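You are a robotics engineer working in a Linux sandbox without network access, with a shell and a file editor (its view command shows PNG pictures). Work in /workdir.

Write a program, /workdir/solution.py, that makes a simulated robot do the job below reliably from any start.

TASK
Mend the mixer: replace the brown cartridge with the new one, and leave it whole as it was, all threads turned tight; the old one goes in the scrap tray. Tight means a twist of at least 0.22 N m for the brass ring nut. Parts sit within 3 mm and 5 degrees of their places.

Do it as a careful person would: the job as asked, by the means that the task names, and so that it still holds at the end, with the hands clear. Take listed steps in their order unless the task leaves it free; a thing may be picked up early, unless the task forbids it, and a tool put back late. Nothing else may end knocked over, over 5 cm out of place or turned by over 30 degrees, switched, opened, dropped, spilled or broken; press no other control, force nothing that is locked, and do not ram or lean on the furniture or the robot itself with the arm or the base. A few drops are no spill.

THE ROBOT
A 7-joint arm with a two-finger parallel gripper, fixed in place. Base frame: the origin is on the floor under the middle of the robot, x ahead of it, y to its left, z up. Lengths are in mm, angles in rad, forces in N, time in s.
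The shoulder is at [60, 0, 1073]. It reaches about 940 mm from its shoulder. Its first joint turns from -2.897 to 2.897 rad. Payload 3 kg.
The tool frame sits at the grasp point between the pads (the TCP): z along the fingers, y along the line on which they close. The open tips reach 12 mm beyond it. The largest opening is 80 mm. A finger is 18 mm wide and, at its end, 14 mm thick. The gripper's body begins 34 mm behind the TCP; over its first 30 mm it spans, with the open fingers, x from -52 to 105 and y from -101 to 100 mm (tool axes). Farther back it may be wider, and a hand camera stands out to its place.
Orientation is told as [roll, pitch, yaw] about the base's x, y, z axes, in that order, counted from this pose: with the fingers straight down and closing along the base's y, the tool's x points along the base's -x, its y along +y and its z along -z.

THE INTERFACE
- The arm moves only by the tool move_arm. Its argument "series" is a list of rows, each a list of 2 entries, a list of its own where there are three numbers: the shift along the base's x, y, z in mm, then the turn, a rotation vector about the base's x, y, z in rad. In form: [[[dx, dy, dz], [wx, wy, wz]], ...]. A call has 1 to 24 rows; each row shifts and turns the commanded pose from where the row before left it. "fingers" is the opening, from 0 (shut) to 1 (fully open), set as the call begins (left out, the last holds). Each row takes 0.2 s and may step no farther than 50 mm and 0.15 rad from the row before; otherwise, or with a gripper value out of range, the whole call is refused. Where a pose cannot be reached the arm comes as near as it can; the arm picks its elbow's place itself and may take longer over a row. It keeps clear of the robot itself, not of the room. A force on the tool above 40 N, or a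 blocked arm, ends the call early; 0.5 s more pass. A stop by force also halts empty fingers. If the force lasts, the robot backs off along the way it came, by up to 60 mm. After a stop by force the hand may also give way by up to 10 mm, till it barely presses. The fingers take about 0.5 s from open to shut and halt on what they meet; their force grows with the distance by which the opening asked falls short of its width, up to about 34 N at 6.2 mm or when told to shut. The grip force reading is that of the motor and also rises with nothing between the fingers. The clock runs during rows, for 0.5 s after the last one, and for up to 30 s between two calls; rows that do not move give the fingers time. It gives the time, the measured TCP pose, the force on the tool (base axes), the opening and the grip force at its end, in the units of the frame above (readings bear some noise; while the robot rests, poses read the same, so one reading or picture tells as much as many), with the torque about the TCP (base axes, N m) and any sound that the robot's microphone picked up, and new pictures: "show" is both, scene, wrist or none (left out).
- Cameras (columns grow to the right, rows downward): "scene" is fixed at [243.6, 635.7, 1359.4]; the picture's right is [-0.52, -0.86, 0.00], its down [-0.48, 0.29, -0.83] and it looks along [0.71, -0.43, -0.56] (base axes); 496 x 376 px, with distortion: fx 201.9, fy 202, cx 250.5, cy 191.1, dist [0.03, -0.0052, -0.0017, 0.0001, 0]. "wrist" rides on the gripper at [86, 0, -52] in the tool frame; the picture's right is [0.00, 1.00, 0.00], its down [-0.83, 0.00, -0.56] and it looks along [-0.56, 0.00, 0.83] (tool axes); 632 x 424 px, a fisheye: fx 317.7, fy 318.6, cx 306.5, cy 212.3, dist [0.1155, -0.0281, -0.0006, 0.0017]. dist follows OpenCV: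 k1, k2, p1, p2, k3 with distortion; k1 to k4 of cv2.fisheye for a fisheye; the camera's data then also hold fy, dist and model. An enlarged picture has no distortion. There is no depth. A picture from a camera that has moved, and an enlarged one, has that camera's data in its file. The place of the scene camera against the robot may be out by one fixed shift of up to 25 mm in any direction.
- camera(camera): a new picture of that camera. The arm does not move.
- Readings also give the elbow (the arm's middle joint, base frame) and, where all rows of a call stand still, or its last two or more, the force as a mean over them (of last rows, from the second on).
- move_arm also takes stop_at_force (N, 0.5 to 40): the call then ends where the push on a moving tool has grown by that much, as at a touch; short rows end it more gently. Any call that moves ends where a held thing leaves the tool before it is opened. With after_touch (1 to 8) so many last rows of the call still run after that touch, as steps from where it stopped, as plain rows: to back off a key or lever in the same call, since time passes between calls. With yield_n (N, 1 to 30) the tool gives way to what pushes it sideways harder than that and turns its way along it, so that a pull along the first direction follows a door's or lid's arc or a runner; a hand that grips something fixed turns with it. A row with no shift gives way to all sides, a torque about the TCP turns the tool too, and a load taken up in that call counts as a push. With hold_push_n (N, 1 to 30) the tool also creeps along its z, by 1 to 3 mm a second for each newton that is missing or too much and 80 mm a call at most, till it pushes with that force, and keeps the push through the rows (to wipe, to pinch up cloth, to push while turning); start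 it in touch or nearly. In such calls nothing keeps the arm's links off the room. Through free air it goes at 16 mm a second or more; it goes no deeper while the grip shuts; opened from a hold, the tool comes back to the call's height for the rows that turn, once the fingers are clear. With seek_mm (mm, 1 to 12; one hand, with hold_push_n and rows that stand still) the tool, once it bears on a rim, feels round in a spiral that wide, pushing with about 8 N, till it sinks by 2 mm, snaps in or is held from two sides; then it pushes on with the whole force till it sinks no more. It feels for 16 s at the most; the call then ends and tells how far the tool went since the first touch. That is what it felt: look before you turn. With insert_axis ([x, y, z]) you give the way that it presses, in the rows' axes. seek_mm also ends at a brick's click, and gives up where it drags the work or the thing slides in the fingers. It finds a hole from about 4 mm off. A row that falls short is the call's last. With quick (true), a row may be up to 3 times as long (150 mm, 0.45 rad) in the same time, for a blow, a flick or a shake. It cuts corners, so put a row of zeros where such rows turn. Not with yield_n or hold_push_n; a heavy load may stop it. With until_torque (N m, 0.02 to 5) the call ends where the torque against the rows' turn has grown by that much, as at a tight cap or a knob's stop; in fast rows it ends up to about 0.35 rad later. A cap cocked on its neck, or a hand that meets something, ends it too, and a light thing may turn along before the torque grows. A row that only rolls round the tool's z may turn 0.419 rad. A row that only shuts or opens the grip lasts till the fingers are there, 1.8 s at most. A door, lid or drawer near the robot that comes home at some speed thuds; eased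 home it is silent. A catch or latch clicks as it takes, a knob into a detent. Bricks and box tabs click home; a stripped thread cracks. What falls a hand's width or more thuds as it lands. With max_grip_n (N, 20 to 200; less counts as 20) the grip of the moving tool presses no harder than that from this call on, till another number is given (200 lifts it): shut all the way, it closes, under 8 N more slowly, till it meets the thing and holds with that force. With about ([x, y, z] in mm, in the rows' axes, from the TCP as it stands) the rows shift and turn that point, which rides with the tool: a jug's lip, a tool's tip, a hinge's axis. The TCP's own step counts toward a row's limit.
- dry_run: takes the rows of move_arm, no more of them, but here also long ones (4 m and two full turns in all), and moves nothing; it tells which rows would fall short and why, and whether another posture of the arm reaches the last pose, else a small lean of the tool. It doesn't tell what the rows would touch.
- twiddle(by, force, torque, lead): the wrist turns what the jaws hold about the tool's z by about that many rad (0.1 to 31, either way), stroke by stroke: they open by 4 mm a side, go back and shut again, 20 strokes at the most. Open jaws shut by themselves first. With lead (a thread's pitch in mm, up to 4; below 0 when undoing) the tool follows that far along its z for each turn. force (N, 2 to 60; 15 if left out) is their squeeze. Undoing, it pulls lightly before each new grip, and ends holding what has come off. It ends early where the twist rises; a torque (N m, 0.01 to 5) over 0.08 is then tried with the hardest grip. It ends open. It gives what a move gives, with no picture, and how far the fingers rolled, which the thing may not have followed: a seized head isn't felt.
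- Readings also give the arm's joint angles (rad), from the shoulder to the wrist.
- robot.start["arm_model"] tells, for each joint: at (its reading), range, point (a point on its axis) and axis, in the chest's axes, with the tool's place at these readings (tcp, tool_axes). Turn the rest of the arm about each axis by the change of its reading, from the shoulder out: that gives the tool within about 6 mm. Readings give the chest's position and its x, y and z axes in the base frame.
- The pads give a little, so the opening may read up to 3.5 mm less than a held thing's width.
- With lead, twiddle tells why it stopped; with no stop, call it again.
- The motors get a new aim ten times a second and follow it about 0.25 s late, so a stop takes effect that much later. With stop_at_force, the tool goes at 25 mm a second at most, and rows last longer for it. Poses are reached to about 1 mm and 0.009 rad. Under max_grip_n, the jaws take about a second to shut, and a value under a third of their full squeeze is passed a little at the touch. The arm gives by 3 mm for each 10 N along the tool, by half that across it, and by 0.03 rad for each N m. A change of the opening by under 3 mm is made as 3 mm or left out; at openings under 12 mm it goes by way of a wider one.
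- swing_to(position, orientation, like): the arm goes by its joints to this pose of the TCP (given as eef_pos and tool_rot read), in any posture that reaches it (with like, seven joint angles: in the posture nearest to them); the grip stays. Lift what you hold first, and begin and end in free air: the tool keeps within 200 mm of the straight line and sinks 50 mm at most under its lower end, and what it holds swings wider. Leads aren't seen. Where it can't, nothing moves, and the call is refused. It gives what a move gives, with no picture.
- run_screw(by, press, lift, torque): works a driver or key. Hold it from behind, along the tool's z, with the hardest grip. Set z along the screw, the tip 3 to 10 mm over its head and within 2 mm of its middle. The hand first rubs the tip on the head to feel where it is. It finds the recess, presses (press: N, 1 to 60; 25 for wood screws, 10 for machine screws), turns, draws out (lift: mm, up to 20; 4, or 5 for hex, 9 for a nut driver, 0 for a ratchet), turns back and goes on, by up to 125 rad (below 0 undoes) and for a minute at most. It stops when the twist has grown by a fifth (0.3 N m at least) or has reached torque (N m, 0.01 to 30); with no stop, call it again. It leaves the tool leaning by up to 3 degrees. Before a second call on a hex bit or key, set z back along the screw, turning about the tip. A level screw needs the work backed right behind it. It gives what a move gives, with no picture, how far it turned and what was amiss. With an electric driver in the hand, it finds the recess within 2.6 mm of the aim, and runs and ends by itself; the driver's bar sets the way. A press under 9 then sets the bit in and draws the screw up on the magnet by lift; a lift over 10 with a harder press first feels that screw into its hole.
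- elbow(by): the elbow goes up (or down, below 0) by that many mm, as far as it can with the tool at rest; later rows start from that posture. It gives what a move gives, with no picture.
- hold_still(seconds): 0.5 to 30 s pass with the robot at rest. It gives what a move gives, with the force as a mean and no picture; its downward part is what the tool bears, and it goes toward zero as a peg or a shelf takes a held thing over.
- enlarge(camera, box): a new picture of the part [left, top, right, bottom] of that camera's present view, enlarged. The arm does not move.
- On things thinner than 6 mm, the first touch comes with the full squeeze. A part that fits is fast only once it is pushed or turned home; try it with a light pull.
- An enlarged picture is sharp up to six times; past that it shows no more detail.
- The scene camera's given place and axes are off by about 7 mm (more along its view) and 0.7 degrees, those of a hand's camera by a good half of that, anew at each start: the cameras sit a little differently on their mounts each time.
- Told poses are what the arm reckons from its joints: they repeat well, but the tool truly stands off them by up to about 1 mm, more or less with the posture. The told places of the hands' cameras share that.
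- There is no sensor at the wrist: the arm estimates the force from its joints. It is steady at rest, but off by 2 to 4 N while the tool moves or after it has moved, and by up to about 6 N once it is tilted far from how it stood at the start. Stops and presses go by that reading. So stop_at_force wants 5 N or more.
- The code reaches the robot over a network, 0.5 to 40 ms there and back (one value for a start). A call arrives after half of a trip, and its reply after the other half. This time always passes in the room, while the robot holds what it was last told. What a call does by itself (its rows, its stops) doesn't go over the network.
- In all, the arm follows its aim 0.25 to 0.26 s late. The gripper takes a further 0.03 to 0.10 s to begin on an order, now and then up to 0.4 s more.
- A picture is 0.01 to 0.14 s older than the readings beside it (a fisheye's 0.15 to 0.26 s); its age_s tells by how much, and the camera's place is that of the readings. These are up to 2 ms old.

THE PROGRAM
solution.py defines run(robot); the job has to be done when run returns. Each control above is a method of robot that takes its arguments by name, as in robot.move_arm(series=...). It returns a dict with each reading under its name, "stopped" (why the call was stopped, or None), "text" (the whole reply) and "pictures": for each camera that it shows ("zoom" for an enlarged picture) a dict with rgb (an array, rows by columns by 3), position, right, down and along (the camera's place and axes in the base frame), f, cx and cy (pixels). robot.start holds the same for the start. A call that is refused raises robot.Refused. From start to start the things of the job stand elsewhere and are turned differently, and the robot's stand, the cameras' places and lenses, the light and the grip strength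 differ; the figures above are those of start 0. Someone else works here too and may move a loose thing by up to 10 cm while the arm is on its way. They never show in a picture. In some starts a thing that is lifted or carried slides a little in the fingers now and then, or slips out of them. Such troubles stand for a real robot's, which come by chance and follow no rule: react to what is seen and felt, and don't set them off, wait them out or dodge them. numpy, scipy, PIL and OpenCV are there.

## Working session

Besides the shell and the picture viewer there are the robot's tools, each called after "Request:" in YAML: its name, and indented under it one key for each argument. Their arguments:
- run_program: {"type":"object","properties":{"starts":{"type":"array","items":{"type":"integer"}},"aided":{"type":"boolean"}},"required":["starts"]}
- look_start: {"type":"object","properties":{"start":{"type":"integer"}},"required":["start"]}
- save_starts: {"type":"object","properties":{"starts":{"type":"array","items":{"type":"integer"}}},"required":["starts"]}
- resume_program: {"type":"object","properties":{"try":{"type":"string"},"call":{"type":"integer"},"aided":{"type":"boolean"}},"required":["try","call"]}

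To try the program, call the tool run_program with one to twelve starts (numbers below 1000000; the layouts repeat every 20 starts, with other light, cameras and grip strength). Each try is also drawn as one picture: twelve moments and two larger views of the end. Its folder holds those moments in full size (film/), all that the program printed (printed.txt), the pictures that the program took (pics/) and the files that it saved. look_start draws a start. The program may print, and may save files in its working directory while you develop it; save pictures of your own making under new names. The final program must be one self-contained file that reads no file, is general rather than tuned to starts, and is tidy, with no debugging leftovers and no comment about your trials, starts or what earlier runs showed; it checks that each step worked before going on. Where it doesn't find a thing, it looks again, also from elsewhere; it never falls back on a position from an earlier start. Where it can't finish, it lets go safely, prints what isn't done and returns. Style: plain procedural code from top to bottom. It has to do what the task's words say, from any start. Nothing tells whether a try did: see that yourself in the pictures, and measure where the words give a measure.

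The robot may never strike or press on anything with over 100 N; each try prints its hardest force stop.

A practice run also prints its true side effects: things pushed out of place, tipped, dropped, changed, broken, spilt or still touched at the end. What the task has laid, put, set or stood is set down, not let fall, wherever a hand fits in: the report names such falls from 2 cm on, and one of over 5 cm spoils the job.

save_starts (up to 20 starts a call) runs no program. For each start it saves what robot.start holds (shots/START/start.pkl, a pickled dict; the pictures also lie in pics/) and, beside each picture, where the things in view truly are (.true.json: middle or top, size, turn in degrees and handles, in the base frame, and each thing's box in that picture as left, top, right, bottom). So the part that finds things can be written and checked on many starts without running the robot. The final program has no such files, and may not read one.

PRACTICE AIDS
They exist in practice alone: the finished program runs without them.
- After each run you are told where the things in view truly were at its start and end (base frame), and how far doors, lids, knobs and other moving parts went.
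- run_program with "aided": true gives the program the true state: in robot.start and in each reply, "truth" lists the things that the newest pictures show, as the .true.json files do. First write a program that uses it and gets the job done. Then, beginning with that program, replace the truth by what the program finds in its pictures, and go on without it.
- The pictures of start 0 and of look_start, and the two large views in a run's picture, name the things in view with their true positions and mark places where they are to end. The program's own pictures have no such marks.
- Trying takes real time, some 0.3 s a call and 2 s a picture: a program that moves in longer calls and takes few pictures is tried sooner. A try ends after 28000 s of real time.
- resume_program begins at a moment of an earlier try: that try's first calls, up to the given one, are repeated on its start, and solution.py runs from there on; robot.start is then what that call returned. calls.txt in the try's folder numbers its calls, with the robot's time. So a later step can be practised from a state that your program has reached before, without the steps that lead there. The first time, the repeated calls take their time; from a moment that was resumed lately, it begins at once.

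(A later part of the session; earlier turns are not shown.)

```bash
cd /workdir && cat src/50_locate.py
```

```text
# ---------------------------------------------------------------- finding the parts

def is_on_mixer(job, place):
    x, y, z = relative(job.mixer, place)[:3, 3]
    return np.hypot(x, y) < 15 and z > 30


def is_in_tray(job, place):
    tray, half = job.tray
    return np.all(abs(relative(tray, place)[:2, 3]) < half - 10)


def is_by_leaflet(job, place):
    return distances(place[None, :2, 3], job.under_leaflet)[0] < 10


def part_candidates(job, picture, name):
    """Places on the bench where the picture shows something like the part, the likeliest first."""
    part = PARTS[name]
    mask = colour_mask(job, picture, part["colour"])
    if part["colour"] == "chrome":
        grey = cv2.cvtColor(picture["rgb"], cv2.COLOR_RGB2GRAY)
        mask &= cv2.blur(grey, (3, 3)) > 1.3 * cv2.medianBlur(grey, 91)
    height = middle_of(part)[2]
    mask = from_above(job, picture, mask * beside_mixer(job, picture, name), height)
    mask &= ndimage.binary_erosion(job.table, iterations=3)
    points = map_points(job, 0)
    others = obstacles(job, but=name, with_tray=False)
    patches = [patch for patch in blobs(ndimage.binary_closing(mask), 10) if len(patch) < 350]
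    middles = [points[patch[:, 1], patch[:, 0]].mean(0) for patch in patches]
    last = (job.mixer if job.places.get(name) is None else job.places[name])[:3, 3]
    middles.sort(key=lambda middle: np.linalg.norm(middle - last)
                 + 300 * (distances(middle[None, :2], others[:, :2])[0] < 18))
    places = [pose(middle, yaw_of(job.mixer)) for middle in middles]
    return [place for place in places if reach_to(job, place)[0] < 900 and not is_by_leaflet(job, place)]


def resting(part, roll, pitch):
    """The part's pose when it lies at that roll and pitch with its middle above the origin."""
    turned = pose([0, 0, 0], 0, pitch, roll)
    lowest = transform(turned, surface_points(part))[:, 2].min()
    return pose([*-transform(turned, middle_of(part))[:2], -lowest]) @ turned


def ways_to_lie(job, name, guess, reach):
    """For each way in which the part can rest about the guess: its shape, a pose, and the changes to try."""
    part = dict(PARTS[name], boxes=[])
    all_round = span(np.pi, 0.1)
    yaws = {"ring": span(np.pi / 16, np.pi / 32), "lever": all_round}.get(name, [0])
    if is_on_mixer(job, guess):
        if "cartridge" in name:
            part = dict(part, profile=[(0, 26), (17.5, 26)] + part["profile"][4:], rims=[2, 3, 5, 6])
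        yaws = span(0.1, 0.1) if name == "lever" else yaws
        search = grid(span(5, 1), span(5, 1), np.arange(-1, 33), yaw=yaws)
        yield part, job.homes[name], search, [0.3, 0.3, 20, 0.01, 0.01]
        return
    middle = transform(guess, middle_of(part))
    on_plate = np.all(abs(relative(job.mixer, pose(middle))[:2, 3]) < PLATE_CORNER[:2])
    height = PLATE_CORNER[2] if on_plate else TRAY_FLOOR if is_in_tray(job, pose(middle)) else 0
    floor = pose([*middle[:2], job.mixer[2, 3] + height], yaw_of(guess))
    for fall in [None] + part["falls"]:
        turns = yaws if fall in (None, UPSIDE_DOWN) else all_round
        shifts = span(reach, 1 if len(turns) * reach < 700 else 2)
        shape = dict(part, rims=part["rims"] + part["inner_rims"]) if fall else part
        yield shape, floor @ resting(part, *fall) if fall else floor, grid(shifts, shifts, yaw=turns), [50, 50, 0, 0, 0]


def beside_mixer(job, picture, name):
    """1 where the picture shows neither the mixer's body, nor its spout, nor another part on it."""
    mask = np.ones(picture["rgb"].shape[:2], np.uint8)
    shapes = [transform(job.mixer, surface_points(shape)) for shape in (BODY, SPOUT)]
    shapes += [points_of(job, other) for other, place in job.places.items()
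               if other != name and place is not None and is_on_mixer(job, place)]
    for points in shapes:
        cv2.fillConvexPoly(mask, cv2.convexHull(project(picture, points)[0].astype(np.int32)), 0)
    return mask


def inspect(job, name, guess, rough=False):
    """The part's pose if an enlarged picture shows it about the guess, else None."""
    reach = (44 if name == "lever" else 25) if rough else 15 if is_on_mixer(job, guess) else 10
    picture = look(job, transform(guess, middle_of(PARTS[name])), reach + (65 if name == "lever" else 35))
    if not is_on_mixer(job, guess):
        picture["heeded"] = beside_mixer(job, picture, name)
    fits = []
    for shape, start, search, spread in ways_to_lie(job, name, guess, reach):
        turning = [10 * search[:, 5].any()]
        fits.append((*fit_part(picture, shape, start, search, spread + turning), shape, turning))
        if fits[-1][1] > 0.6:
            break
    else:
        askew = grid(span(6, 2), span(6, 2), span(8, 4), span(0.4, 0.1), span(0.4, 0.1))
        for place, _, shape, turning in fits.copy():
            place, match = fit_part(picture, shape, place, askew, [9, 9, 9, 0.3, 0.3] + turning)
            fits.append((place, match - 0.08, shape, turning))
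    floor = (job.homes[name] if is_on_mixer(job, guess) else job.mixer)[2, 3]
    for place, match, shape, _ in sorted(fits, key=lambda fit: -fit[1]):
        if transform(place, surface_points(PARTS[name]))[:, 2].min() > floor - 3 and not is_by_leaflet(job, place):
            return place if match > 0.36 and colour_share(job, picture, shape, place) > 0.3 else None
    return None


def inspect_from_above(job, name, guess, rough=False):
    """Inspect a place from a side on which the mixer does not hide it; a fallen part must show alike from another."""
    x, y, _ = relative(job.mixer, guess)[:3, 3]
    heading = yaw_of(job.mixer)
    if np.hypot(x, y) < 100 and not is_on_mixer(job, guess):
        heading += np.clip(np.arctan2(-y, -x), -1.5, 1.5)
    travel(job, within_reach(job, pose(guess[:3, 3], heading)), fingers=1.0)
    place = inspect(job, name, guess, rough)
    if place is None or is_upright(place):
        return place
    for turn in (1.1, -1.1):
        travel(job, within_reach(job, pose(place[:3, 3], heading + turn)))
        again = inspect(job, name, guess if is_on_mixer(job, guess) else place)
        if again is None:
            continue
        change, middle = relative(place, again), middle_of(PARTS[name])
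        if is_upright(again) or change[2, 2] > 0.97 and np.linalg.norm(transform(change, middle) - middle) < 6:
            return again
    return None


def likely_places(job, name):
    """Where a lost part may be: where its colour shows, near its last place and all over; then round the mixer."""
    last = job.mixer if job.places[name] is None else job.places[name]
    for point, height, side in ((last, 260, 0), (job.mixer, 280, 160), (job.mixer, 280, -160),
                                (job.mixer, 300, 380), (job.mixer, 300, -380)):
        yield from part_candidates(job, lookout(job, point[:3, 3], height, side), name)[:3]
    around = [job.mixer @ pose([0, 0, 0], turn) @ pose([58, 0, 0]) for turn in span(2.6, 0.74)]
    yield from sorted(around, key=lambda guess: np.linalg.norm(guess[:2, 3] - last[:2, 3]))


def search_for(job, name):
    tried = []
    for guess in likely_places(job, name):
        if all(np.linalg.norm(guess[:2, 3] - other[:2, 3]) > 12 for other in tried):
            tried.append(guess)
            place = inspect_from_above(job, name, guess, rough=True)
            if place is not None:
                return place
    return None


def locate(job, name):
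    """Look where the part was last, search for it if it is gone, and note where it is."""
    open_to(job, 80)
    slipped = job.slipped_at is not None
    if slipped:
        below = pose([*job.slipped_at[:2, 3], job.mixer[2, 3]], yaw_of(job.slipped_at))
        job.places[name] = job.homes[name] if is_on_mixer(job, job.slipped_at) else below
        job.slipped_at = None
    place = None if job.places[name] is None else inspect_from_above(job, name, job.places[name], slipped)
    if place is None:
        place = search_for(job, name)
    if place is None and (name != "new cartridge" or job.bore_is_free):
        place = inspect_from_above(job, name, job.homes[name])
    if place is None:
        raise RuntimeError(f"the {name} was not found")
    job.places[name] = place
    return place


def find_key(job, place):
    """The standing cartridge's pose with its true yaw, from how key and stem show from three sides."""
    yaws = span(np.pi, 0.02)[:-1]
    scores = np.zeros(len(yaws))
    key_and_stem = dict(CARTRIDGE, rims=[])
    for side in (-1.2, 0, 1.2):
        travel(job, within_reach(job, pose(place[:3, 3], reach_to(job, place)[1] + side) @ pose([-30, 0, 0])))
        picture = look(job, transform(place, [0, 0, 30]), 42)
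        place = fit_part(picture, dict(CARTRIDGE, boxes=[]), place, grid(span(2, 1), span(2, 1)), [5, 5, 0, 0, 0, 0])[0]
        field = blurred_lines(picture, edge_lines(picture), place, 0.4)
        for index, yaw in enumerate(yaws):
            turned = pose(place[:3, 3], yaw)
            edges = visible_edges(key_and_stem, relative(turned, picture["frame"])[:3, 3])
            scores[index] += (edge_match(picture, field, edges, turned[None])[0] - 0.15) * edges.shape[1]
    return pose(place[:3, 3], yaws[scores.argmax()])


def pose_in_hand(job, name, yaw):
    """How the held part, gripped at that yaw against the hand, sits in it now."""
    part = PARTS[name]
    nominal = pose([0, 0, -part["grip"]])
    hand = hand_pose(job.reading)
    picture = look(job, transform(hand @ nominal, middle_of(part)), 50)
    yaws = yaw + {"ring": span(np.pi / 16, np.pi / 32), "lever": span(0.1, 0.05)}.get(name, np.zeros(1))
    search = grid(x=span(8, 1), z=span(8, 1), pitch=span(0.24, 0.06), yaw=yaws)
    spread = [3, 0.5, 3, 0.01, 0.04, 10 if name in ("ring", "lever") else 0]
    place, match = fit_part(picture, dict(part, boxes=[]), hand @ nominal, search, spread)
    return relative(hand, place) if match > 0.25 else nominal @ pose([0, 0, 0], yaw)


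# ---------------------------------------------------------------- keeping clear

def distances(points, others):
    """For each point, how far the nearest of the others is."""
    return KDTree(others).query(points)[0]


def points_along(bars):
    return np.concatenate([np.linspace(start, end, int(np.linalg.norm(np.subtract(end, start)) / 8) + 2)
                           for start, end in bars])


def surface_points(part):
    angles, profile = np.linspace(0, 2 * np.pi, 16, endpoint=False), part.get("profile", [])
    groups = [np.stack([radius * np.cos(angles), radius * np.sin(angles), 0 * angles + height], -1)
              for ends in zip(profile, profile[1:]) for radius, height in points_along([ends])]
    if "handle" in part:
        root, tip, flat, rounding = map(np.array, part["handle"])
        offsets = [side * (flat + [0, rounding, 0]) + [0, 0, up * rounding] for side in (-1, 0, 1) for up in (-1, 1)]
        groups.append(points_along((root + offset, tip + offset) for offset in offsets))
    groups += [list(product(*(points_along([ends]) for ends in zip(*box)))) for box in part.get("boxes", [])]
    return np.vstack(groups)


def points_of(job, name):
    return transform(job.places[name], surface_points(PARTS[name]))


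def obstacles(job, but=None, with_tray=True):
    """Points on everything known to stand on the bench, but for one part."""
    groups = [job.leaflet] + [transform(job.mixer, surface_points(shape)) for shape in (BODY, SPOUT, PLATE)]
    groups += [points_of(job, name) for name, place in job.places.items() if name != but and place is not None]
    if with_tray:
        tray, half = job.tray
        groups.append(transform(tray, points_along(box_bars([*-half, 0], [*half, TRAY_HEIGHT]))))
    return np.vstack(groups)


def clearance(hand, opening, points):
    """How far the fingers and the body of the opened hand stay from the points; below 0 they strike one."""
    local = transform(np.linalg.inv(hand), points)
    local[:, 1] = abs(local[:, 1])
    boxes = [((-10, opening / 2, start), (10, opening / 2 + thickness, 34)) for start, thickness in FINGER]
    gaps = np.array([np.maximum(low - local, local - high) for low, high in boxes + [PALM]])
    return (np.linalg.norm(gaps.clip(0), axis=2) + gaps.max(axis=2).clip(None, 0)).min(initial=99)


def within_reach(job, hand):
    """The pose drawn back towards the robot where it lies too far out."""
    distance, bearing = reach_to(job, hand)
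    return pose(-max(distance - 740, 0) * np.array([np.cos(bearing), np.sin(bearing), 0])) @ hand


def room_for(job, hand, opening, others):
    """The clearance of a grip; none beyond the wrist's range or where the same grip has missed before."""
    missed = any(np.linalg.norm(relative(hand, other)[:3, 3]) < 6 and abs(relative(hand, other)[1, 1]) > 0.93
                 for other in job.missed_grips)
    return clearance(hand, opening, others) if -1.95 < wrist_turn(job, hand) < 3.5 and not missed else -99


def first_in_reach(job, choices):
    """The first of the choices, each led by a pose of the hand, at which the arm can stand; or None."""
    near = (choice for choice in choices if reach_to(job, drawn_back(choice[0], 210))[0] < 830)
    return next((choice for choice in islice(near, 80) if can_reach(job, choice[0])), None)


def choose_grip(job, name, place):
    """The hand's pose for taking an upright part, clear of all else and little turned; None if it is hemmed in."""
    part, others = PARTS[name], obstacles(job, but=name)
    if is_on_mixer(job, place):
        return raised(levelled(place), part["grip"])
    if "cartridge" in name:
        turns = np.pi / 2 * np.array([0, -1, 1] if name == "new cartridge" else [0, -1, 1, 2])
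    else:
        turns = span(0.7, 0.1) if name == "lever" else span(np.pi, np.pi / 16)
    hands = [levelled(place) @ pose([0, 0, part["grip"]], turn) for turn in turns]
    rooms = [room_for(job, hand, part["width"] + PLAY, others) for hand in hands]
    merits = [min(room, 15) - 3 * abs(yaw_of(relative(job.mixer, hand))) - 99 * (room < 3)
              for hand, room in zip(hands, rooms)]
    return hands[np.argmax(merits)] if max(rooms) >= 3 else None


def righting_lean(part, held):
    """The hand's lean at which the held part comes nearest to upright and will rest so, and its tilt then."""
    slant = np.arctan2(held[0, 2], held[2, 2])
    for goal in (0, np.pi / 2, -np.pi / 2, np.pi):
        lean = np.clip(wrap(goal - slant), *LEANS)
        if abs(wrap(lean + slant - goal)) < (0.1 if goal else part["steady"]):
            break
    return lean, abs(wrap(lean + slant))


def fingertip_depth(lean):
    return 12 * np.cos(lean) + 9 * abs(np.sin(lean))


def choose_leaning_grip(job, name):
    """A free pose of the hand, and the width there, at which the part can be turned far towards upright; or None."""
    part, place, others = PARTS[name], job.places[name], obstacles(job, but=name)
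    own = points_of(job, name)
    headings = [turn for turn in span(np.pi, np.pi / 32) if abs([-np.sin(turn), np.cos(turn), 0] @ place[:3, 2]) < 0.06]
    if name == "lever" and place[2, 2] < -0.7:
        headings = yaw_of(place) + np.array([-np.pi / 2, np.pi / 2])
    choices = []
    for (rank, (height, width)), heading, lean in product(enumerate(part["waists"]), headings, np.linspace(*LEANS, 11)):
        hand = pose(transform(place, [0, 0, height]), heading, lean)
        hand[2, 3] = max(hand[2, 3], own[:, 2].min() + fingertip_depth(lean) + 2)
        room = clearance(hand, width + PLAY / 2, own)
        if room > 1:
            room = min(room, room_for(job, hand, width + PLAY / 2, others))
        if room > 1:
            tilt = righting_lean(part, relative(hand, place))[1]
            cost = 4 * tilt + rank + abs(lean) + 0.3 * abs(wrist_turn(job, hand)) - 0.9 * min(room, 5)
            choices.append((cost, hand, width))
    return first_in_reach(job, [choice[1:] for choice in sorted(choices, key=lambda choice: choice[0])])


def ways_out(job, name, others):
    """Frames at a part's middle whose x points where it has not been pushed yet, the roomiest direction first."""
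    own, middle = points_of(job, name), transform(job.places[name], middle_of(PARTS[name]))
    walls = KDTree(np.vstack([others[others[:, 2] > own[:, 2].min() + 2], map_points(job, 0)[job.table == 0]]))

    def merit(way):
        room = np.array([walls.query(own + along * way[:3, 0])[0].min() for along in range(8, 70, 8)])
        return np.sqrt(room.clip(0, 70)).mean() - 0.02 * max(reach_to(job, way @ pose([45, 0, 0]))[0] - 640, 0)

    ways = [pose([*middle[:2], 0], turn) for turn in span(np.pi, np.pi / 8)[1:]]
    return [way for way in sorted(ways, key=merit, reverse=True)[:11] if not any(
        np.linalg.norm(relative(way, other)[:3, 3]) < 12 and relative(way, other)[0, 0] > 0.8 for other in job.pushes)]


def free_pushes(job, name):
    """Poses of the shut hand beside a hemmed-in part, each with the way along which it can push it."""
    own, others = points_of(job, name), obstacles(job, but=name)
    others = others[distances(others, own) < 260]
    low, high = own[:, 2].min(), own[:, 2].max()
    tips = [tip for tip in (low + 3, low + 7.5, (low + 2 * high) / 3) if tip < high - 2]
    for way, aside, tip, lean, heading in product(ways_out(job, name, others), (0, -7, 7, -14, 14, -21, 21), tips,
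                                                  (0, -0.3, 0.3, -0.6, 0.6, 0.9), span(np.pi, np.pi / 8)[1:]):
        midway = way @ pose([-15, aside, tip + fingertip_depth(lean)], heading, lean)
        if room_for(job, midway, 0, others) > 1:
            hands = [pose(along * way[:3, 0]) @ midway for along in range(-90, 50, 5)]
            gaps = np.array([clearance(hand, 0, own) for hand in hands])
            first = np.argmax(gaps < 3)
            path = hands[first - 1:first + 9:3]
            if first and gaps.min() < -4 and all(room_for(job, hand, 0, others) > 1 for hand in path):
                yield path[0], way


def choose_spot(job, name, leans=()):
    """A place near the mixer and off the bench's edge, with room for the part and the hand, also at those leans."""
    part, others, cells = PARTS[name], obstacles(job, but=name), map_points(job, 0)
    outline = surface_points(part)[::5]
    to_edge = ndimage.distance_transform_edt(np.pad(job.table, 1))[1:-1, 1:-1] * CELL
    nearest_other = KDTree(np.vstack([others, cells[job.bare == 0]])[:, :2])
    costs = np.linalg.norm(cells - job.mixer[:3, 3], axis=2) + (6 if leans else 2) * np.maximum(125 - to_edge, 0)
    points = cells[::4, ::4].reshape(-1, 3)[np.argsort(costs[::4, ::4], axis=None)]
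    for margin in (1.0, 0.6, 0.3):
        for point in points:
            spot = pose(point, yaw_of(job.mixer))
            distance, bearing = reach_to(job, spot)
            if not 330 < distance < 780 - 60 * margin:
                continue
            if nearest_other.query(transform(spot, outline)[:, :2])[0].min() < 45 * margin:
                continue
            hands = [raised(spot, part["grip"])]
            hands += [pose(point, bearing + np.pi / 2) @ pose([back * np.sign(lean), 0, 20], 0, lean)
                      for lean in leans for back in (0, 40)]
            if all(clearance(hand, part["width"] + PLAY, others) > 15 * margin for hand in hands):
                return spot
    raise RuntimeError(f"there is no room on the bench for the {name}")


def choose_tray_spot(job, held):
    """The pose in the tray for the held cartridge: in its middle, or nearer and leaning if that is out of reach."""
    tray, half = job.tray
    others = obstacles(job, but="old cartridge")
    bearing = reach_to(job, tray)[1]
    towards = -np.array([np.cos(bearing), np.sin(bearing), 0])
    farthest = np.min((half - 30) / (abs(towards @ tray[:3, :2]) + 1e-6))
    for inwards, lean in ((0, 0), (1, 0), (1, 0.1), (1, 0.2), (1, 0.3), (1, 0.45)):
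        point = tray[:3, 3] + towards * farthest * inwards + [0, 0, TRAY_FLOOR + 17 * lean]
        hands = [pose(point, bearing, -lean) @ pose([0, 0, 0], turn) @ pose(-held[:3, 3])
                 for turn in (0, 0.5, -0.5, 1, -1)]
        hand = max(hands, key=lambda hand: min(clearance(hand, CARTRIDGE["width"] + PLAY, others), 12))
        if reach_to(job, hand @ pose([0, 0, 210]))[0] < 775:
            break
    return hand @ held
```

```bash
cd /workdir && cat src/25_camera.py src/30_fit.py src/40_survey.py
```

```text
# ---------------------------------------------------------------- pictures

def camera_pose(picture):
    frame = np.eye(4)
    frame[:3] = np.transpose([picture["right"], picture["down"], picture["along"], picture["position"]])
    return frame


def fisheye_bend(picture, angle):
    return angle * np.polyval([*picture["dist"][::-1], 1], angle ** 2)


def project(picture, points):
    """Pixels of base-frame points in a picture, and their depth along its view."""
    frame = picture["frame"]
    local = (np.asarray(points, float) - frame[:3, 3]) @ frame[:3, :3]
    depth = local[..., 2]
    if picture.get("model") == "fisheye":
        across = np.hypot(local[..., 0], local[..., 1]) + 1e-9
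        flat = local[..., :2] * (fisheye_bend(picture, np.minimum(np.arctan2(across, depth), 1.5)) / across)[..., None]
    else:
        flat = local[..., :2] / np.maximum(depth, 1)[..., None]
    return flat * [picture["f"], picture.get("fy", picture["f"])] + [picture["cx"], picture["cy"]], depth


def ray(picture, pixel):
    """The base-frame direction in which a pixel looks."""
    flat = (pixel - [picture["cx"], picture["cy"]]) / [picture["f"], picture.get("fy", picture["f"])]
    if picture.get("model") == "fisheye":
        angles, bent = np.linspace(0, 1.5, 500), np.linalg.norm(flat) + 1e-9
        flat *= np.tan(np.interp(bent, fisheye_bend(picture, angles), angles)) / bent
    return picture["frame"][:3, :3] @ np.r_[flat, 1] / np.linalg.norm(np.r_[flat, 1])


def point_at_level(picture, pixel, level):
    eye, direction = picture["frame"][:3, 3], ray(picture, pixel)
    return eye + direction * (level - eye[2]) / direction[2]


def look(job, point=None, radius=None):
    """A picture of the hand camera: its whole view, or enlarged to that radius about a point."""
    if point is None:
        picture = job.robot.camera(camera="wrist")["pictures"]["wrist"]
    else:
        view = dict(job.lens, frame=hand_pose(job.reading) @ job.camera_in_hand @ job.mount)
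        size = np.array(view["rgb"].shape[1::-1])
        half = int(np.clip(radius * view["f"] / np.linalg.norm(point - view["frame"][:3, 3]), 20, size.min() / 2))
        middle = np.clip(project(view, point)[0], half, size - half).astype(int)
        box = np.r_[middle - half, middle + half].tolist()
        picture = job.robot.enlarge(camera="wrist", box=box)["pictures"]["zoom"]
    return dict(picture, frame=camera_pose(picture) @ job.mount, hand=hand_pose(job.reading))


def sample(image, pixels):
    """The image's values at an array of pixels with two leading axes; 0 outside it."""
    return cv2.remap(image, pixels.astype(np.float32), None, cv2.INTER_LINEAR)


def colour_mask(job, picture, colour):
    """1 where the picture has that colour, else 0."""
    image = cv2.GaussianBlur(picture["rgb"].astype(np.float32), (0, 0), 1.0) * job.white_balance
    r, g, b = np.moveaxis(image / (image.sum(2, keepdims=True) + 30), 2, 0)
    return {"blue": b - r > 0.075,
            "red": r - g > 0.16,
            "green": g - np.maximum(r, b) > 0.07,
            "brass": (g - b > 0.11) & (r > g - 0.01) & (r - g < 0.16),
            "brown": (r - b > 0.04) & (r > g) & (r - g < 0.16) & (g - b < 0.16),
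            "chrome": (abs(r - b) < 0.13) & (abs(r - g) < 0.08)}[colour].astype(np.uint8)


def blobs(mask, least):
    """The (column, row) pairs of each patch of a mask that has at least so many."""
    labels = ndimage.label(mask)[0]
    found = [np.argwhere(labels[rows, columns] == label)[:, ::-1] + [columns.start, rows.start]
             for label, (rows, columns) in enumerate(ndimage.find_objects(labels), 1)]
    return [patch for patch in found if len(patch) >= least]


# ---------------------------------------------------------------- fitting a part's edges to a picture

def box_bars(low, high):
    """The twelve edges of a box."""
    corners = np.array([[(low, high)[index >> axis & 1][axis] for axis in range(3)] for index in range(8)], float)
    return [(corners[index], corners[index | bit]) for index in range(8) for bit in (1, 2, 4) if not index & bit]


def middle_of(part):
    return np.array([0, 0, max(height for _, height in part["profile"]) / 2])


def is_hidden(part, points, eye):
    """Which points of a part the part itself hides from the eye (both in its frame)."""
    solid = np.zeros((600, 300), np.uint8)
    cv2.fillPoly(solid, [np.round(np.array(part["profile"]) * 10 + [0, 20]).astype(np.int32)], 1)
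    solid = cv2.erode(solid, np.ones((3, 3), np.uint8))
    sight = eye - points
    sight /= np.linalg.norm(sight, axis=1)[:, None]
    path = points[:, None] + sight[:, None] * np.r_[0.3, 0.6, np.arange(1, 70)][:, None]
    count, depth = part.get("lobes", (0, 0))
    radius = np.hypot(path[..., 0], path[..., 1])
    radius /= 1 - depth * np.cos(count * np.arctan2(path[..., 1], path[..., 0]))
    inside = sample(solid, np.stack([radius * 10, path[..., 2] * 10 + 20], -1)) > 0
    for low, high in part.get("boxes", []):
        inside |= np.all((path > low) & (path < high), axis=-1)
    return inside.any(axis=1)


def visible_edges(part, eye):
    """Points on the edges that the eye sees of a part, and a point a step along from each."""
    count, depth = part.get("lobes", (0, 0))
    curves, bars = [], [bar for box in part.get("boxes", []) for bar in box_bars(*box)]
    for radius, height in np.array(part["profile"])[part["rims"]]:
        angles = np.linspace(0, 2 * np.pi, int(radius * 6), endpoint=False) + [[0], [0.01]]
        radii = radius * (1 - depth * np.cos(count * angles))
        curves.append(np.stack([radii * np.cos(angles), radii * np.sin(angles), 0 * angles + height], -1))
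    for middle in part.get("dots", []):
        if eye[2] - middle[2] > 0.2 * np.hypot(*eye[:2]):
            angles = np.linspace(0, 2 * np.pi, 50, endpoint=False) + [[0], [0.01]]
            curves.append(middle + 2.5 * np.stack([np.cos(angles), np.sin(angles), 0 * angles], -1))
    if "handle" in part:
        root, tip, flat, rounding = map(np.array, part["handle"])
        outwards = np.cross(tip - root, eye - root)
        edge = flat * np.sign(outwards[1]) + rounding * outwards / np.linalg.norm(outwards)
        bars += [(root + edge, tip + edge), (root - edge, tip - edge), (tip - edge, tip + edge)]
    for (r0, z0), (r1, z1) in zip(part["profile"], part["profile"][1:]):
        if z1 - z0 > 3 and abs(r1 - r0) < 1 and np.hypot(*eye[:2]) > r0 + 5 and not count:
            for angle in np.arctan2(eye[1], eye[0]) + np.array([-1, 1]) * np.arccos(r0 / np.hypot(*eye[:2])):
                c, s = np.cos(angle), np.sin(angle)
                bars.append(((r0 * c, r0 * s, z0 + 1), (r1 * c, r1 * s, z1 - 1)))
    for start, end in np.array(bars, float).reshape(-1, 2, 3):
        steps = np.linspace(0.08, 0.92, int(np.linalg.norm(end - start))) + [[0], [0.01]]
        curves.append(start + steps[..., None] * (end - start))
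    edges = np.concatenate(curves, axis=1)
    return edges[:, ~is_hidden(part, edges[0], eye)]


def edge_lines(picture):
    """The picture's edges as thin lines; each pixel holds twice its edge's angle as a vector."""
    image = cv2.GaussianBlur(np.sqrt(picture["rgb"].astype(np.float32)), (0, 0), 1.2)
    dx, dy = cv2.Sobel(image, -1, 1, 0), cv2.Sobel(image, -1, 0, 1)
    xx, xy, yy = (dx * dx).sum(2), (dx * dy).sum(2), (dy * dy).sum(2)
    angle = 0.5 * np.arctan2(2 * xy, xx - yy)
    strength = np.sqrt(np.hypot(xx - yy, 2 * xy))
    strength /= np.median(strength) + 0.05
    scaled = np.minimum(strength, 300) * 100
    thin = cv2.Canny((scaled * np.cos(angle)).astype(np.int16), (scaled * np.sin(angle)).astype(np.int16),
                     200, 350, L2gradient=True) > 0
    weight = thin * strength / (strength + 3) * picture.get("heeded", 1)
    return np.stack([weight * np.cos(2 * angle), weight * np.sin(2 * angle)], -1).astype(np.float32)


def blurred_lines(picture, lines, place, blur):
    """The lines widened by so many mm at the distance of a place."""
    sigma = max(blur * picture["f"] / project(picture, place[:3, 3])[1], 1.0)
    return cv2.GaussianBlur(lines, (0, 0), sigma) * sigma * 2.5


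def edge_match(picture, field, edges, poses):
    """For each pose, how well the edges fall on like-directed lines of the picture (0 to 1)."""
    pixels = project(picture, edges[:, None] @ poses[:, :3, :3].transpose(0, 2, 1) + poses[:, None, :3, 3])[0]
    du, dv = np.moveaxis(pixels[1] - pixels[0], -1, 0)
    found = sample(field, pixels[0])
    agreement = (found[..., 0] * (dv * dv - du * du) - found[..., 1] * 2 * du * dv) / (du * du + dv * dv + 1e-12)
    return np.clip(agreement, -0.2, 1.1).mean(axis=1)


def grid(x=(0,), y=(0,), z=(0,), roll=(0,), pitch=(0,), yaw=(0,)):
    return np.stack(np.meshgrid(x, y, z, roll, pitch, yaw), -1).reshape(-1, 6).astype(float)


def fit_part(picture, part, guess, search, spread):
    """The pose near the guess at which the part's edges match the picture best, and the match.

    A change of pose is a shift along and a turn about level axes at the part's middle, headed
    as the guess is. `search` lists the changes to begin from; `spread` tells how freely each of
    the six may vary, 0 for not at all.
    """
    spread = np.array(spread, float)
    free = spread > 0
    unit = np.array([1, 1, 1, 0.04, 0.04, 0.04])
    lines = edge_lines(picture)
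    pivot = pose(transform(guess, middle_of(part)), yaw_of(guess))

    def poses_for(changes):
        moves = np.tile(np.eye(4), (len(changes), 1, 1))
        moves[:, :3, :3] = Rotation.from_euler("XYZ", changes[:, 3:]).as_matrix()
        moves[:, :3, 3] = changes[:, :3]
        return pivot @ moves @ relative(pivot, guess)

    def edges_for(change):
        return visible_edges(part, relative(poses_for(change[None])[0], picture["frame"])[:3, 3])

    def climb(change, field, blur):
        edges = edges_for(change)

        def loss(x):
            changes = np.tile(change, (1 + 2 * len(x), 1))
            changes[:, free] += (x + np.vstack([0 * x, np.eye(len(x)), -np.eye(len(x))]) / 5) * unit[free] * blur
            value = (0.1 * np.log1p((changes[:, free] / spread[free]) ** 2).sum(1)
                     - 10 * edge_match(picture, field, edges, poses_for(changes)))
            return value[0], (value[1:1 + len(x)] - value[1 + len(x):]) * 2.5

        best = minimize(loss, np.zeros(free.sum()), jac=True, method="BFGS", options=dict(maxiter=25, gtol=0.01))
        moved = change.copy()
        moved[free] += best.x * unit[free] * blur
        return best.fun, moved

    field, matches = blurred_lines(picture, lines, guess, 0.8), np.zeros(len(search))
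    for yaw in np.unique(search[:, 5]):
        edges, indices = edges_for(np.r_[0, 0, 0, 0, 0, yaw])[:, ::3], np.flatnonzero(search[:, 5] == yaw)
        for batch in np.array_split(indices, len(indices) // 1000 + 1):
            matches[batch] = edge_match(picture, field, edges, poses_for(search[batch]))
    starts = []
    for change in search[np.argsort(-matches)[:400]]:
        if len(starts) < 8 and all(np.linalg.norm((change - other) / unit) > 2.2 for other in starts):
            starts.append(change)
    for blur, keep in ((0.5, 5), (0.25, 3), (0.13, 1)):
        field = blurred_lines(picture, lines, guess, blur)
        climbed = sorted((climb(change, field, blur) for change in starts), key=lambda result: result[0])
        starts = [change for _, change in climbed[:keep]]
    if "lobes" in part and is_upright(guess):
        starts[0][5] = wrap(starts[0][5], 2 * np.pi / part["symmetry"])
    best, edges = poses_for(np.array(starts)), edges_for(starts[0])
    pixels, depth = project(picture, transform(best[0], edges[0]))
    distinct = np.unique(np.round(pixels * depth.mean() / picture["f"]), axis=0, return_index=True)[1]
    return best[0], edge_match(picture, blurred_lines(picture, lines, guess, 0.25), edges[:, distinct], best)[0]


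def colour_share(job, picture, part, place):
    """How much of the part's outer surface, put at that place, shows the part's colour."""
    outline = np.array([corner for corner in part["profile"] if corner[0] > 0])
    rings = (outline[1:] + outline[:-1]) / 2
    angles = np.linspace(0, 2 * np.pi, 40, endpoint=False)
    points = np.array([(radius * np.cos(a), radius * np.sin(a), height) for radius, height in rings for a in angles])
    seen = points[~is_hidden(part, points, relative(place, picture["frame"])[:3, 3])]
    return sample(colour_mask(job, picture, part["colour"]), project(picture, transform(place, seen))[0][None]).mean()


# ---------------------------------------------------------------- finding the mixer

def white_balance(picture):
    """Gains that make the picture's darkest fifth, which is bench and finger pads, a plain grey."""
    pixels = cv2.blur(picture["rgb"].astype(np.float32), (3, 3)).reshape(-1, 3)
    grey = np.median(pixels[pixels.sum(1) <= np.percentile(pixels.sum(1), 20)], axis=0)
    return grey.mean() / grey


def blue_points(job, picture):
    """A point about an arm's length away in the direction of each blue patch, the largest patch first."""
    mask = cv2.morphologyEx(colour_mask(job, picture, "blue"), cv2.MORPH_CLOSE, np.ones((35, 35), np.uint8))
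    patches = sorted(blobs(mask, 150), key=len, reverse=True)
    return [picture["frame"][:3, 3] + 480 * ray(picture, patch.mean(0)) for patch in patches]


def mixers_from_dots(job, picture):
    """Rough poses of the mixer: one for each red dot with a blue one beside it, as far off as their spacing says."""
    eye = picture["frame"][:3, 3]
    reds, blues = ([patch for patch in blobs(colour_mask(job, picture, colour), 12) if len(patch) < 900]
                   for colour in ("red", "blue"))
    for red in reds:
        for blue in blues:
            left, right = (point_at_level(picture, patch.mean(0), eye[2] - 1) - eye for patch in (red, blue))
            drop = 2 * LANDMARKS[0, 1] / (np.linalg.norm(left - right) + 1e-9)
            if 100 < drop < 500 and 0.3 < len(red) / len(blue) < 3.3:
                yield pose(eye + drop * (left + right) / 2 - [0, 0, LANDMARKS[0, 2]],
                           np.arctan2(right[0] - left[0], left[1] - right[1]))


def landmark_sightings(job, picture, mixer, tolerance):
    """The dots and screws that the picture shows about where they are expected: (picture, point, pixel)."""
    blue = colour_mask(job, picture, "blue")
    screws = blobs(ndimage.binary_fill_holes(blue) > blue, 15)
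    patches = [blobs(colour_mask(job, picture, "red"), 15), blobs(blue, 15)] + [screws] * 4
    sightings = []
    for point, pixel, depth, found in zip(LANDMARKS, *project(picture, transform(mixer, LANDMARKS)), patches):
        scale = depth / picture["f"]
        middles = [patch.mean(0) for patch in found if 3.5 < np.ptp(patch, axis=0).max() * scale < 11
                   and len(patch) > 0.6 * np.prod(np.ptp(patch, axis=0) + 1)]
        sightings += [(picture, point, middle) for middle in middles
                      if np.linalg.norm(middle - pixel) * scale < tolerance]
    return sightings


def adjust(sightings, mixer):
    """The mixer's pose and the camera's seat on its mount that explain the sightings, and the miss in mm."""
    def misses(x):
        place, mount, result = mixer @ pose(x[:3], x[3]), pose(x[4:7], *x[7:]), []
        for picture, point, pixel in sightings:
            expected, depth = project(dict(picture, frame=camera_pose(picture) @ mount), transform(place, point))
            result.append((expected - pixel) * depth / picture["f"])
        return np.ravel(result)

    def costs(x, fair_miss):
        return np.r_[fair_miss * np.arcsinh(misses(x) / fair_miss), 0.2 * x[4:] / [4, 4, 6, 0.01, 0.01, 0.01]]

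    x = np.zeros(10)
    for fair_miss in (10, 0.3):
        x = least_squares(costs, x, x_scale="jac", args=[fair_miss]).x
    return mixer @ pose(x[:3], x[3]), pose(x[4:7], *x[7:]), np.median(abs(misses(x)))


def measure_mixer(job, mixer, sightings):
    """Follow up a first sighting from several sides; if it holds, note the mixer's pose and the camera's seat."""
    mixer, mount, miss = adjust(sightings, mixer)
    overhead = pose([-60, 0, min(job.aim[2, 3] - mixer[2, 3], 330)])
    views = [overhead, pose([0, 0, 210], roll=0.35), pose([0, 0, 185], yaw=-1.3), pose([0, 0, 185], pitch=0.35),
             pose([-40, 0, 185], pitch=-0.3), pose([0, 0, 185], roll=-0.35), pose([0, 0, 185], yaw=1.3),
             pose([0, 0, 175])]
    for view in views:
        if miss > 0.8 or not 300 < reach_to(job, mixer)[0] < 850:
            return False
        settle(job, mixer @ view)
        picture = look(job, transform(mixer, [0, 0, 75]), 90)
        seen = landmark_sightings(job, dict(picture, frame=camera_pose(picture) @ mount), mixer, 15)
        if view is overhead and len(seen) < 4:
            return False
        sightings += seen
        mixer, mount, miss = adjust(sightings, mixer)
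    if len(sightings) < 4 * len(views):
        return False
    job.mixer, job.mount = mixer, mount
    return True


def find_mixer(job):
    """Look round from shoulder height until the mixer is found and measured."""
    job.white_balance = white_balance(job.lens)
    hints = [reach_to(job, pose(point))[1] for point in blue_points(job, job.lens)[:1]]
    for bearing in hints + [0.0, 0.5, 1.0, 1.5, 0.75, 0.25, -0.25, -0.75, -1.5, -1.0, -0.5]:
        station = pose(job.shoulder, bearing) @ pose([380, 0, -15])
        settle(job, station, fingers=1.0)
        for point in blue_points(job, look(job))[:3]:
            settle(job, station)
            picture = look(job, point + [0, 0, 70], 150)
            for mixer in mixers_from_dots(job, picture):
                sightings = landmark_sightings(job, picture, mixer, 25)
                if len(sightings) >= 4 and measure_mixer(job, mixer, sightings):
                    return
    raise RuntimeError("the mixer was not found")


# ---------------------------------------------------------------- the bench and what stands on it

def map_points(job, height):
    """The base-frame points of the map's cells, at a height above the bench."""
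    x, y = np.meshgrid(span(400, CELL), span(640, CELL))
    return transform(job.mixer, np.stack([x, y, 0 * x + height], -1))


def from_above(job, picture, image, height):
    """An image of that picture laid on the map as if all in it were at one height; 0 where the hand hides it."""
    points = map_points(job, height)
    pixels, depth = project(picture, points)
    eye, local = relative(picture["hand"], picture["frame"])[:3, 3], transform(np.linalg.inv(picture["hand"]), points)
    sight = local - eye
    _, y, z = np.moveaxis(eye + sight * ((-10 - eye[0]) / np.maximum(sight[..., 0], 1e-3))[..., None], -1, 0)
    hidden = (depth < 1) | (z > 25) | (z > -28) & (abs(y) < 110) & (abs(y) > job.reading["opening"] / 2 - 8)
    return sample(image, np.where(hidden[..., None], -9, pixels))


def lookout(job, point, height, side=0):
    """Look at a point on the bench from in front of it and a height above, or from farther to one side."""
    back = 0.45 * height - 30
    hand = pose(point, yaw_of(job.mixer)) @ pose([-back, side, 0])
    distance, bearing = reach_to(job, hand)
    hand[:2, 3] -= max(distance - 690, 0) * np.array([np.cos(bearing), np.sin(bearing)])
    travel(job, hand, height)
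    return look(job)


def bare_bench(picture):
    """1 where the picture shows bare bench: its largest stretch that is even and not much brighter than its middle."""
    image = np.log(cv2.GaussianBlur(picture["rgb"].astype(np.float32), (0, 0), 1.5).mean(2) + 10)
    slope = np.hypot(*np.gradient(image))
    even = slope < 0.01 + 2 * np.median(slope)
    for _ in range(2):
        columns, rows = max(blobs(ndimage.binary_opening(even, iterations=2), 1), key=len).T
        even &= image < np.median(image[rows, columns]) + 0.3
    bench = np.zeros(image.shape, np.uint8)
    bench[rows, columns] = 1
    return bench


def map_bench(job):
    """Find the bare bench, the tray, the new cartridge and the leaflet, from three sides of the mixer."""
    pictures = [lookout(job, transform(job.mixer, [-60, 0, 0]), 300, side) for side in (220, 0, -220)]
    job.bare = np.max([from_above(job, picture, bare_bench(picture), 0) for picture in pictures], axis=0)
    front = int(np.median(job.bare.argmax(axis=1)))
    job.bare[:, :front] = 0
    job.table = cv2.fillConvexPoly(0 * job.bare, cv2.convexHull(cv2.findNonZero(job.bare)), 1)
    trays = [tray for tray in (tray_in(job, picture) for picture in pictures[::-1]) if tray]
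    job.tray = trays[0] if trays else find_tray(job)
    covered = ndimage.binary_opening(job.table > job.bare, np.ones((17, 17)))
    cells = map_points(job, 0)
    job.under_leaflet = cells[covered & (span(400, CELL) > 70) & (distances(cells, obstacles(job)) > 60), :2]
    guesses = [guess for picture in pictures for guess in part_candidates(job, picture, "new cartridge")]
    job.places["new cartridge"] = guesses[0] if guesses else None
    locate(job, "new cartridge")
    points = cells[covered > ndimage.binary_erosion(covered)]
    points = points[distances(points[:, :2], obstacles(job)[:, :2]) > 35]
    job.leaflet = np.vstack([points + job.mixer[:3, :3] @ [LEAFLET_SLOPE, 0, 1] * height
                             for height in range(10, 270, 25)])


def tray_in(job, picture):
    """The tray's pose and half its length and width, if the picture shows the whole of it."""
    green = colour_mask(job, picture, "green")
    footprint = from_above(job, picture, green, 0) & from_above(job, picture, green, TRAY_HEIGHT) & job.table
    for patch in blobs(ndimage.binary_closing(footprint, iterations=2), 300):
        middle, size, degrees = cv2.minAreaRect(map_points(job, 0)[patch[:, 1], patch[:, 0], :2].astype(np.float32))
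        if 95 < min(size) < 125 and 115 < max(size) < 145:
            return pose([*middle, job.mixer[2, 3]], np.radians(degrees)), np.array(size) / 2 + 2
    return None


def find_tray(job):
    """Look for the tray where it last stood, then all over the bench."""
    point = (job.tray[0] if job.tray else job.mixer)[:3, 3]
    for height, side in ((TRAVEL + 15, 0), (260, 0), (280, -150), (280, 150), (300, -350), (300, 350)):
        tray = tray_in(job, lookout(job, point, height, side))
        if tray:
            return tray
    raise RuntimeError("the scrap tray was not found")
```

```bash
cd /workdir && cat dev/t_plan.py dev/wrap.py dev/hs.sh dev/hl.sh; cat dev/t_grips2.py; ls runs | tail -15; ls runs/038_start107
```

```text
exec(open("/workdir/dev/t_map.py").read().rsplit("\nif __name__",1)[0])
job=upgrade(loadjob('runs/027_start44',-1))
can_reach=lambda *a: True
def tst(name,xy,fall=None,yaw=0):
    keep=job.places[name]; floor=job.mixer@pose([*xy,7*(abs(xy[0])<45 and abs(xy[1])<60)],yaw)
    job.places[name]=floor@resting(PARTS[name],*fall) if fall else floor
    t=time.time(); g=choose_grip(job,name,job.places[name]) if not fall else None
    c=choose_leaning_grip(job,name) if g is None else None
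    d=None
    if g is None and c is None:
        d=first_in_reach(job,free_pushes(job,name)) or 'NONE'
    f=lambda h: np.r_[relative(job.mixer,h)[:3,3],np.degrees(Rotation.from_matrix(relative(job.mixer,h)[:3,:3]).as_euler('xyz')[1:])].round().astype(int).tolist()
    print(name,xy,fall and round(fall[0],1),yaw,'grip' if g is not None else '',('lean',f(c[0]),c[1],round(float(righting_lean(PARTS[name],relative(c[0],job.places[name]))[1]),2)) if c else '',d if d is None or d=='NONE' else ('push',f(d[0]),(job.mixer[:3,:3].T@d[1][:3,0]).round(1)),round(time.time()-t,1),flush=True)
    job.places[name]=keep
for n in ('lever','dome','ring'): job.places[n]=job.mixer@pose([-50,400+60*len(n),0])
tst('ring',(-110,-27),ON_ITS_SIDE); tst('ring',(-40,-34)); tst('ring',(-56,-22))
for xy in ((-71,49),(-60,10),(-95,0),(-70,32),(-130,0),(0,45),(0,78),(63,0)): tst('ring',xy)
for xy in ((-70,40),(0,50),(0,86),(70,0)): tst('nut',xy); tst('nut',xy,UPSIDE_DOWN)
for xy in ((-75,42),(0,53),(72,0)): tst('dome',xy); tst('dome',xy,ON_ITS_SIDE)
for fall in PARTS['lever']['falls']: tst('lever',(0,250),fall)
tst('lever',(-70,40)); tst('lever',(0,50),None,-1.5)
job.places['new cartridge']=job.mixer@pose([-50,700,0]); job.places['nut']=job.places['ring']
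for y in (0,0.7): tst('old cartridge',(-73,31),None,y); tst('old cartridge',(0,43),None,y)
for y in (0,1.57,3.14): tst('old cartridge',(-75,50),ON_ITS_SIDE,y); tst('old cartridge',(0,85),ON_ITS_SIDE,y)


# ================================================================ development logging
import pickle as _pk, time as _tm, traceback as _tb
import builtins as _bi
_LOG = []
def print(*a):
    with open("log.txt", "a") as f: _bi.print(*a, file=f)
    if str(a[0]).startswith(("Stopped", "The mixer", "Traceback")): _bi.print(*a)
_D = dict(n=0, truth={}, job=None, fits=[], pics=0)
_NAMES = {"lever": "chrome lever", "dome": "chrome dome", "ring": "red limit ring", "nut": "brass ring nut",
          "old cartridge": "brown cartridge", "new cartridge": "cartridge"}
def _fmt(v):
    if isinstance(v, np.ndarray) and v.shape == (4, 4):
        job = _D["job"]
        T = v if job is None or job.mixer is None or np.linalg.norm(v[:3, 3]) < 200 else relative(job.mixer, v)
        return f"<{np.round(T[:3,3],1).tolist()} {np.round(np.degrees(Rotation.from_matrix(T[:3,:3]).as_euler('xyz')),1).tolist()}>"
    if isinstance(v, (tuple, list)): return "(" + ", ".join(_fmt(a) for a in v[:3]) + ")"
    if isinstance(v, np.ndarray): return str(np.round(v, 2).tolist()) if v.size < 8 else f"array{v.shape}"
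    if isinstance(v, float): return f"{v:.2f}"
    if isinstance(v, (dict, SimpleNamespace)) or hasattr(v, "gi_frame"): return "."
    return str(v)
def _true(name):
    t = _D["truth"].get(_NAMES.get(name, name)); job = _D["job"]
    if not t or job.mixer is None: return ""
    p = transform(np.linalg.inv(job.mixer), [*t["centre"][:2], t["foot_top_z"][0]])
    yaw = (t["yaw"] + 90 - np.degrees(yaw_of(job.mixer)) + 180) % 360 - 180
    back = {"lever": 28.3, "old cartridge": -1.5, "new cartridge": -1.5}.get(name, 0)
    p[:2] += back * np.array([np.cos(np.radians(yaw)), np.sin(np.radians(yaw))])
    return f" TRUE {np.round(p,1).tolist()} yaw {yaw:.0f} tilt {t['tilt']}"
class _Robot:
    def __init__(s, r): s.r = r; s.start = r.start; s.Refused = r.Refused
    def __getattr__(s, k):
        def f(**a):
            o = getattr(s.r, k)(**a); _D["n"] += 1
            if o.get("truth"): _D["truth"] = {t["name"]: t for t in o["truth"] if "centre" in t}
            if k == "dry_run" and "would fall short" in o: print("      dry", o["text"][:200].replace("\n", " | "))
            if k == "move_arm":
                extra = [l for l in o["text"].split("\n") if not l.startswith(("joints allow", "stopped in", "mean force", "stops so far")) and l.split(":")[0] not in ("time", "eef_pos", "tool_rot", "force", "torque", "opening", "gripper_force", "joint angles", "elbow", "chest position", "chest axes")]
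                sh = np.sum([r[0] for r in a["series"]], 0); tu = np.sum([r[1] for r in a["series"]], 0)
                if o["stopped"] and "as much as was asked" not in o["stopped"] and "torque" not in o["stopped"][:60]: print("  EVENT", _D["n"], o["stopped"][:70], _fmt(hand_pose(o)))
                print(f"      #{_D['n']} t{o['time']} d{np.round(sh,1).tolist()} w{tu[2]:.2f}", {x: round(y, 2) if isinstance(y, float) else y for x, y in a.items() if x != "series"} or "", _fmt(hand_pose(o)), "F", o["force"], "Tz", o["torque"][2], "o", o["opening"], o["gripper_force"], ("STOP " + o["stopped"][:90]) if o["stopped"] else "", extra or "")
            return o
        return f
def _trace(fn):
    f = globals()[fn]
    def g(*a, **k):
        if a and isinstance(a[0], SimpleNamespace): _D["job"] = a[0]
        names = [x for x in a if isinstance(x, str)]
        if fn in ("take_off", "put_on", "scrap", "survey"): print("=====", fn, *names)
        t = _tm.process_time(); r = f(*a, **k)
        print(f"  {fn}({', '.join(_fmt(x) for x in a[1:] if fn != 'first_in_reach')}) -> {_fmt(r)}" + (_true(names[0]) if names and fn in ("inspect", "locate", "pose_in_hand") else _true("new cartridge") if fn == "find_key" else ""), f"[#{_D['n']} cpu {_tm.process_time()-t:.1f}]")
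        if fn == "pose_in_hand": print("      world", _fmt(hand_pose(a[0].reading) @ r))
        if fn == "find_mixer":
            print("   mixer", np.round(a[0].mixer[:3, 3], 2), np.degrees(yaw_of(a[0].mixer)).round(2), "mount", _fmt(a[0].mount), _true("dome"))
        if fn in ("survey", "take_off", "put_on", "scrap"):
            _pk.dump({k: v for k, v in vars(a[0]).items() if k != "robot"}, open(f"job_{_D['n']}.pkl", "wb"))
        return r
    g.__name__ = fn; globals()[fn] = g
for _fn in "find_mixer measure_mixer map_bench tray_in find_tray part_candidates inspect search_for locate find_key pose_in_hand choose_grip choose_leaning_grip can_reach first_in_reach push_out set_right choose_spot choose_tray_spot grip pick_up set_down park unscrew_nut finish_nut tighten_nut lower_into_place press_home install survey take_off scrap put_on give_up".split():
    if _fn in globals(): _trace(_fn)
_look, _fit, _share, _adjust, _run = look, fit_part, colour_share, adjust, run
def look(job, *a):
    p = _look(job, *a); p["id"] = _D["n"]
    cv2.imwrite(f"p{_D['n']:03d}.png", p["rgb"][::-1, ::-1, ::-1])
    _pk.dump(dict({k: v for k, v in p.items() if k != "rgb"}, truth=_D["truth"], mixer=job.mixer, wb=job.white_balance, opening=job.reading["opening"]), open(f"p{_D['n']:03d}.pkl", "wb"))
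    return p
def fit_part(picture, part, guess, search, spread):
    r = _fit(picture, part, guess, search, spread)
    name = [n for n, p in PARTS.items() if p["profile"][-1] == part["profile"][-1] and p["colour"] == part.get("colour", p["colour"])][-1]
    print(f"    fit p{picture['id']:03d} {name} {_fmt(r[0])} match {r[1]:.2f}")
    _D["fits"].append(dict(id=picture["id"], name=name, guess=guess, search=search.astype(np.float32) if len(search) < 20000 else None, spread=spread, place=r[0], match=r[1]))
    _pk.dump(_D["fits"], open("fits.pkl", "wb"))
    return r
def colour_share(*a):
    r = _share(*a); print(f"    share {r:.2f}"); return r
def adjust(s, m):
    r = _adjust(s, m); print("    adjust", len(s), np.round(r[0][:3, 3], 2), np.degrees(yaw_of(r[0])).round(2), _fmt(r[1]), round(r[2], 3)); return r
_give_up = give_up
def give_up(job):
    t = _tb.format_exc()
    if "RuntimeError" not in t.split("\n")[-2]: print(t)
    _give_up(job)
def run(robot):
    try: _run(_Robot(robot))
    except Exception: print(_tb.format_exc())
    try:
        o = robot.camera(camera="scene")
        for t in o.get("truth") or []: print("END", t)
    except Exception: pass
#!/bin/bash
# short log: events, locates, plans
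dev/hl.sh $1 400 | awk '/EVENT|first_in_reach|push_out|locate|=====|dry|  grip.*False|set_down.*False|Stopped|Trace|Error/' | sed -E 's/([0-9])\.[0-9]+/\1/g; s/, / /g; s/^ +//' | cut -c1-${2:-130}
#!/bin/bash
# high-level log without the routine lines
grep -v "^      #\|^    fit\|^    share\|^    adjust\|^      world\|^END\|pose_in_hand\|tray_in\|find_tray\|part_candidates\|can_reach.*True" $1/log.txt | sed 's/ cpu [0-9.]*\]/]/; s/\.0\b//g' | cut -c1-${2:-200}
exec(open("/workdir/dev/t_map.py").read().rsplit("\nif __name__",1)[0])
for run in sorted(sum((glob.glob(a) for a in sys.argv[1:]),[])):
  try:
    job=remap(run); out=[]
    L=open(run+'/log.txt').read(); m=re.search(r'find_key\(.*-> <\[.*\] \[.*, (.*)\]>',L)
    # park anew
    first=loadjob(run,0).places; job.places=dict(first)
    for name in COVERS:
        job.places[name]=choose_spot(job,name)
    for name in ['new cartridge']+COVERS[::-1]:
        place=job.places[name]
        if name=='new cartridge' and m: place=pose(place[:3,3],yaw_of(job.mixer)+np.radians(float(m.group(1))))
        h=choose_grip(job,name,place)
        out.append((relative(job.mixer,place)[:2,3].round().astype(int).tolist(),None if h is None else (round(clearance(h,PARTS[name]['width']+PLAY,obstacles(job,name))),round(np.degrees(yaw_of(relative(job.mixer,h)))))))
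    t=time.time()
    try: s=choose_spot(job,'nut',LEANS); s=(relative(job.mixer,s)[:2,3].round().tolist(),round(reach_to(job,s)[0]))
    except RuntimeError as e: s='NOROOM'
    print(run[5:],*out,'lean spot',s,round(time.time()-t,1),flush=True)
  except Exception as e: print(run,'ERR',repr(e))
037_start97
037_start98
037_start99
038_start101
038_start102
038_start103
038_start104
038_start105
038_start106
038_start107
038_start108
038_start109
038_start110
038_start111
038_start112
calls.txt
film
film.png
fits.pkl
job_29.pkl
log.txt
p002.pkl
p002.png
p004.pkl
p004.png
p006.pkl
p006.png
p008.pkl
p008.png
p010.pkl
p010.png
p012.pkl
p012.png
p014.pkl
p014.png
p016.pkl
p016.png
p018.pkl
p018.png
p020.pkl
p020.png
p022.pkl
p022.png
p024.pkl
p024.png
p026.pkl
p026.png
p029.pkl
p029.png
p037.pkl
p037.png
p044.pkl
p044.png
p046.pkl
p046.png
p048.pkl
p048.png
p050.pkl
p050.png
p066.pkl
p066.png
p068.pkl
p068.png
p070.pkl
p070.png
p072.pkl
p072.png
p093.pkl
p093.png
p095.pkl
p095.png
p115.pkl
p115.png
p117.pkl
p117.png
p119.pkl
p119.png
p121.pkl
p121.png
p143.pkl
p143.png
p145.pkl
p145.png
p161.pkl
p161.png
p163.pkl
p163.png
p165.pkl
p165.png
p167.pkl
p167.png
p169.pkl
p169.png
p171.pkl
p171.png
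p173.pkl
p173.png
p175.pkl
p175.png
p177.pkl
p177.png
p179.pkl
p179.png
p181.pkl
p181.png
p184.pkl
p184.png
p186.pkl
p186.png
p188.pkl
p188.png
p190.pkl
p190.png
p192.pkl
p192.png
p194.pkl
p194.png
p196.pkl
p196.png
pics
printed.txt
solution.py
```

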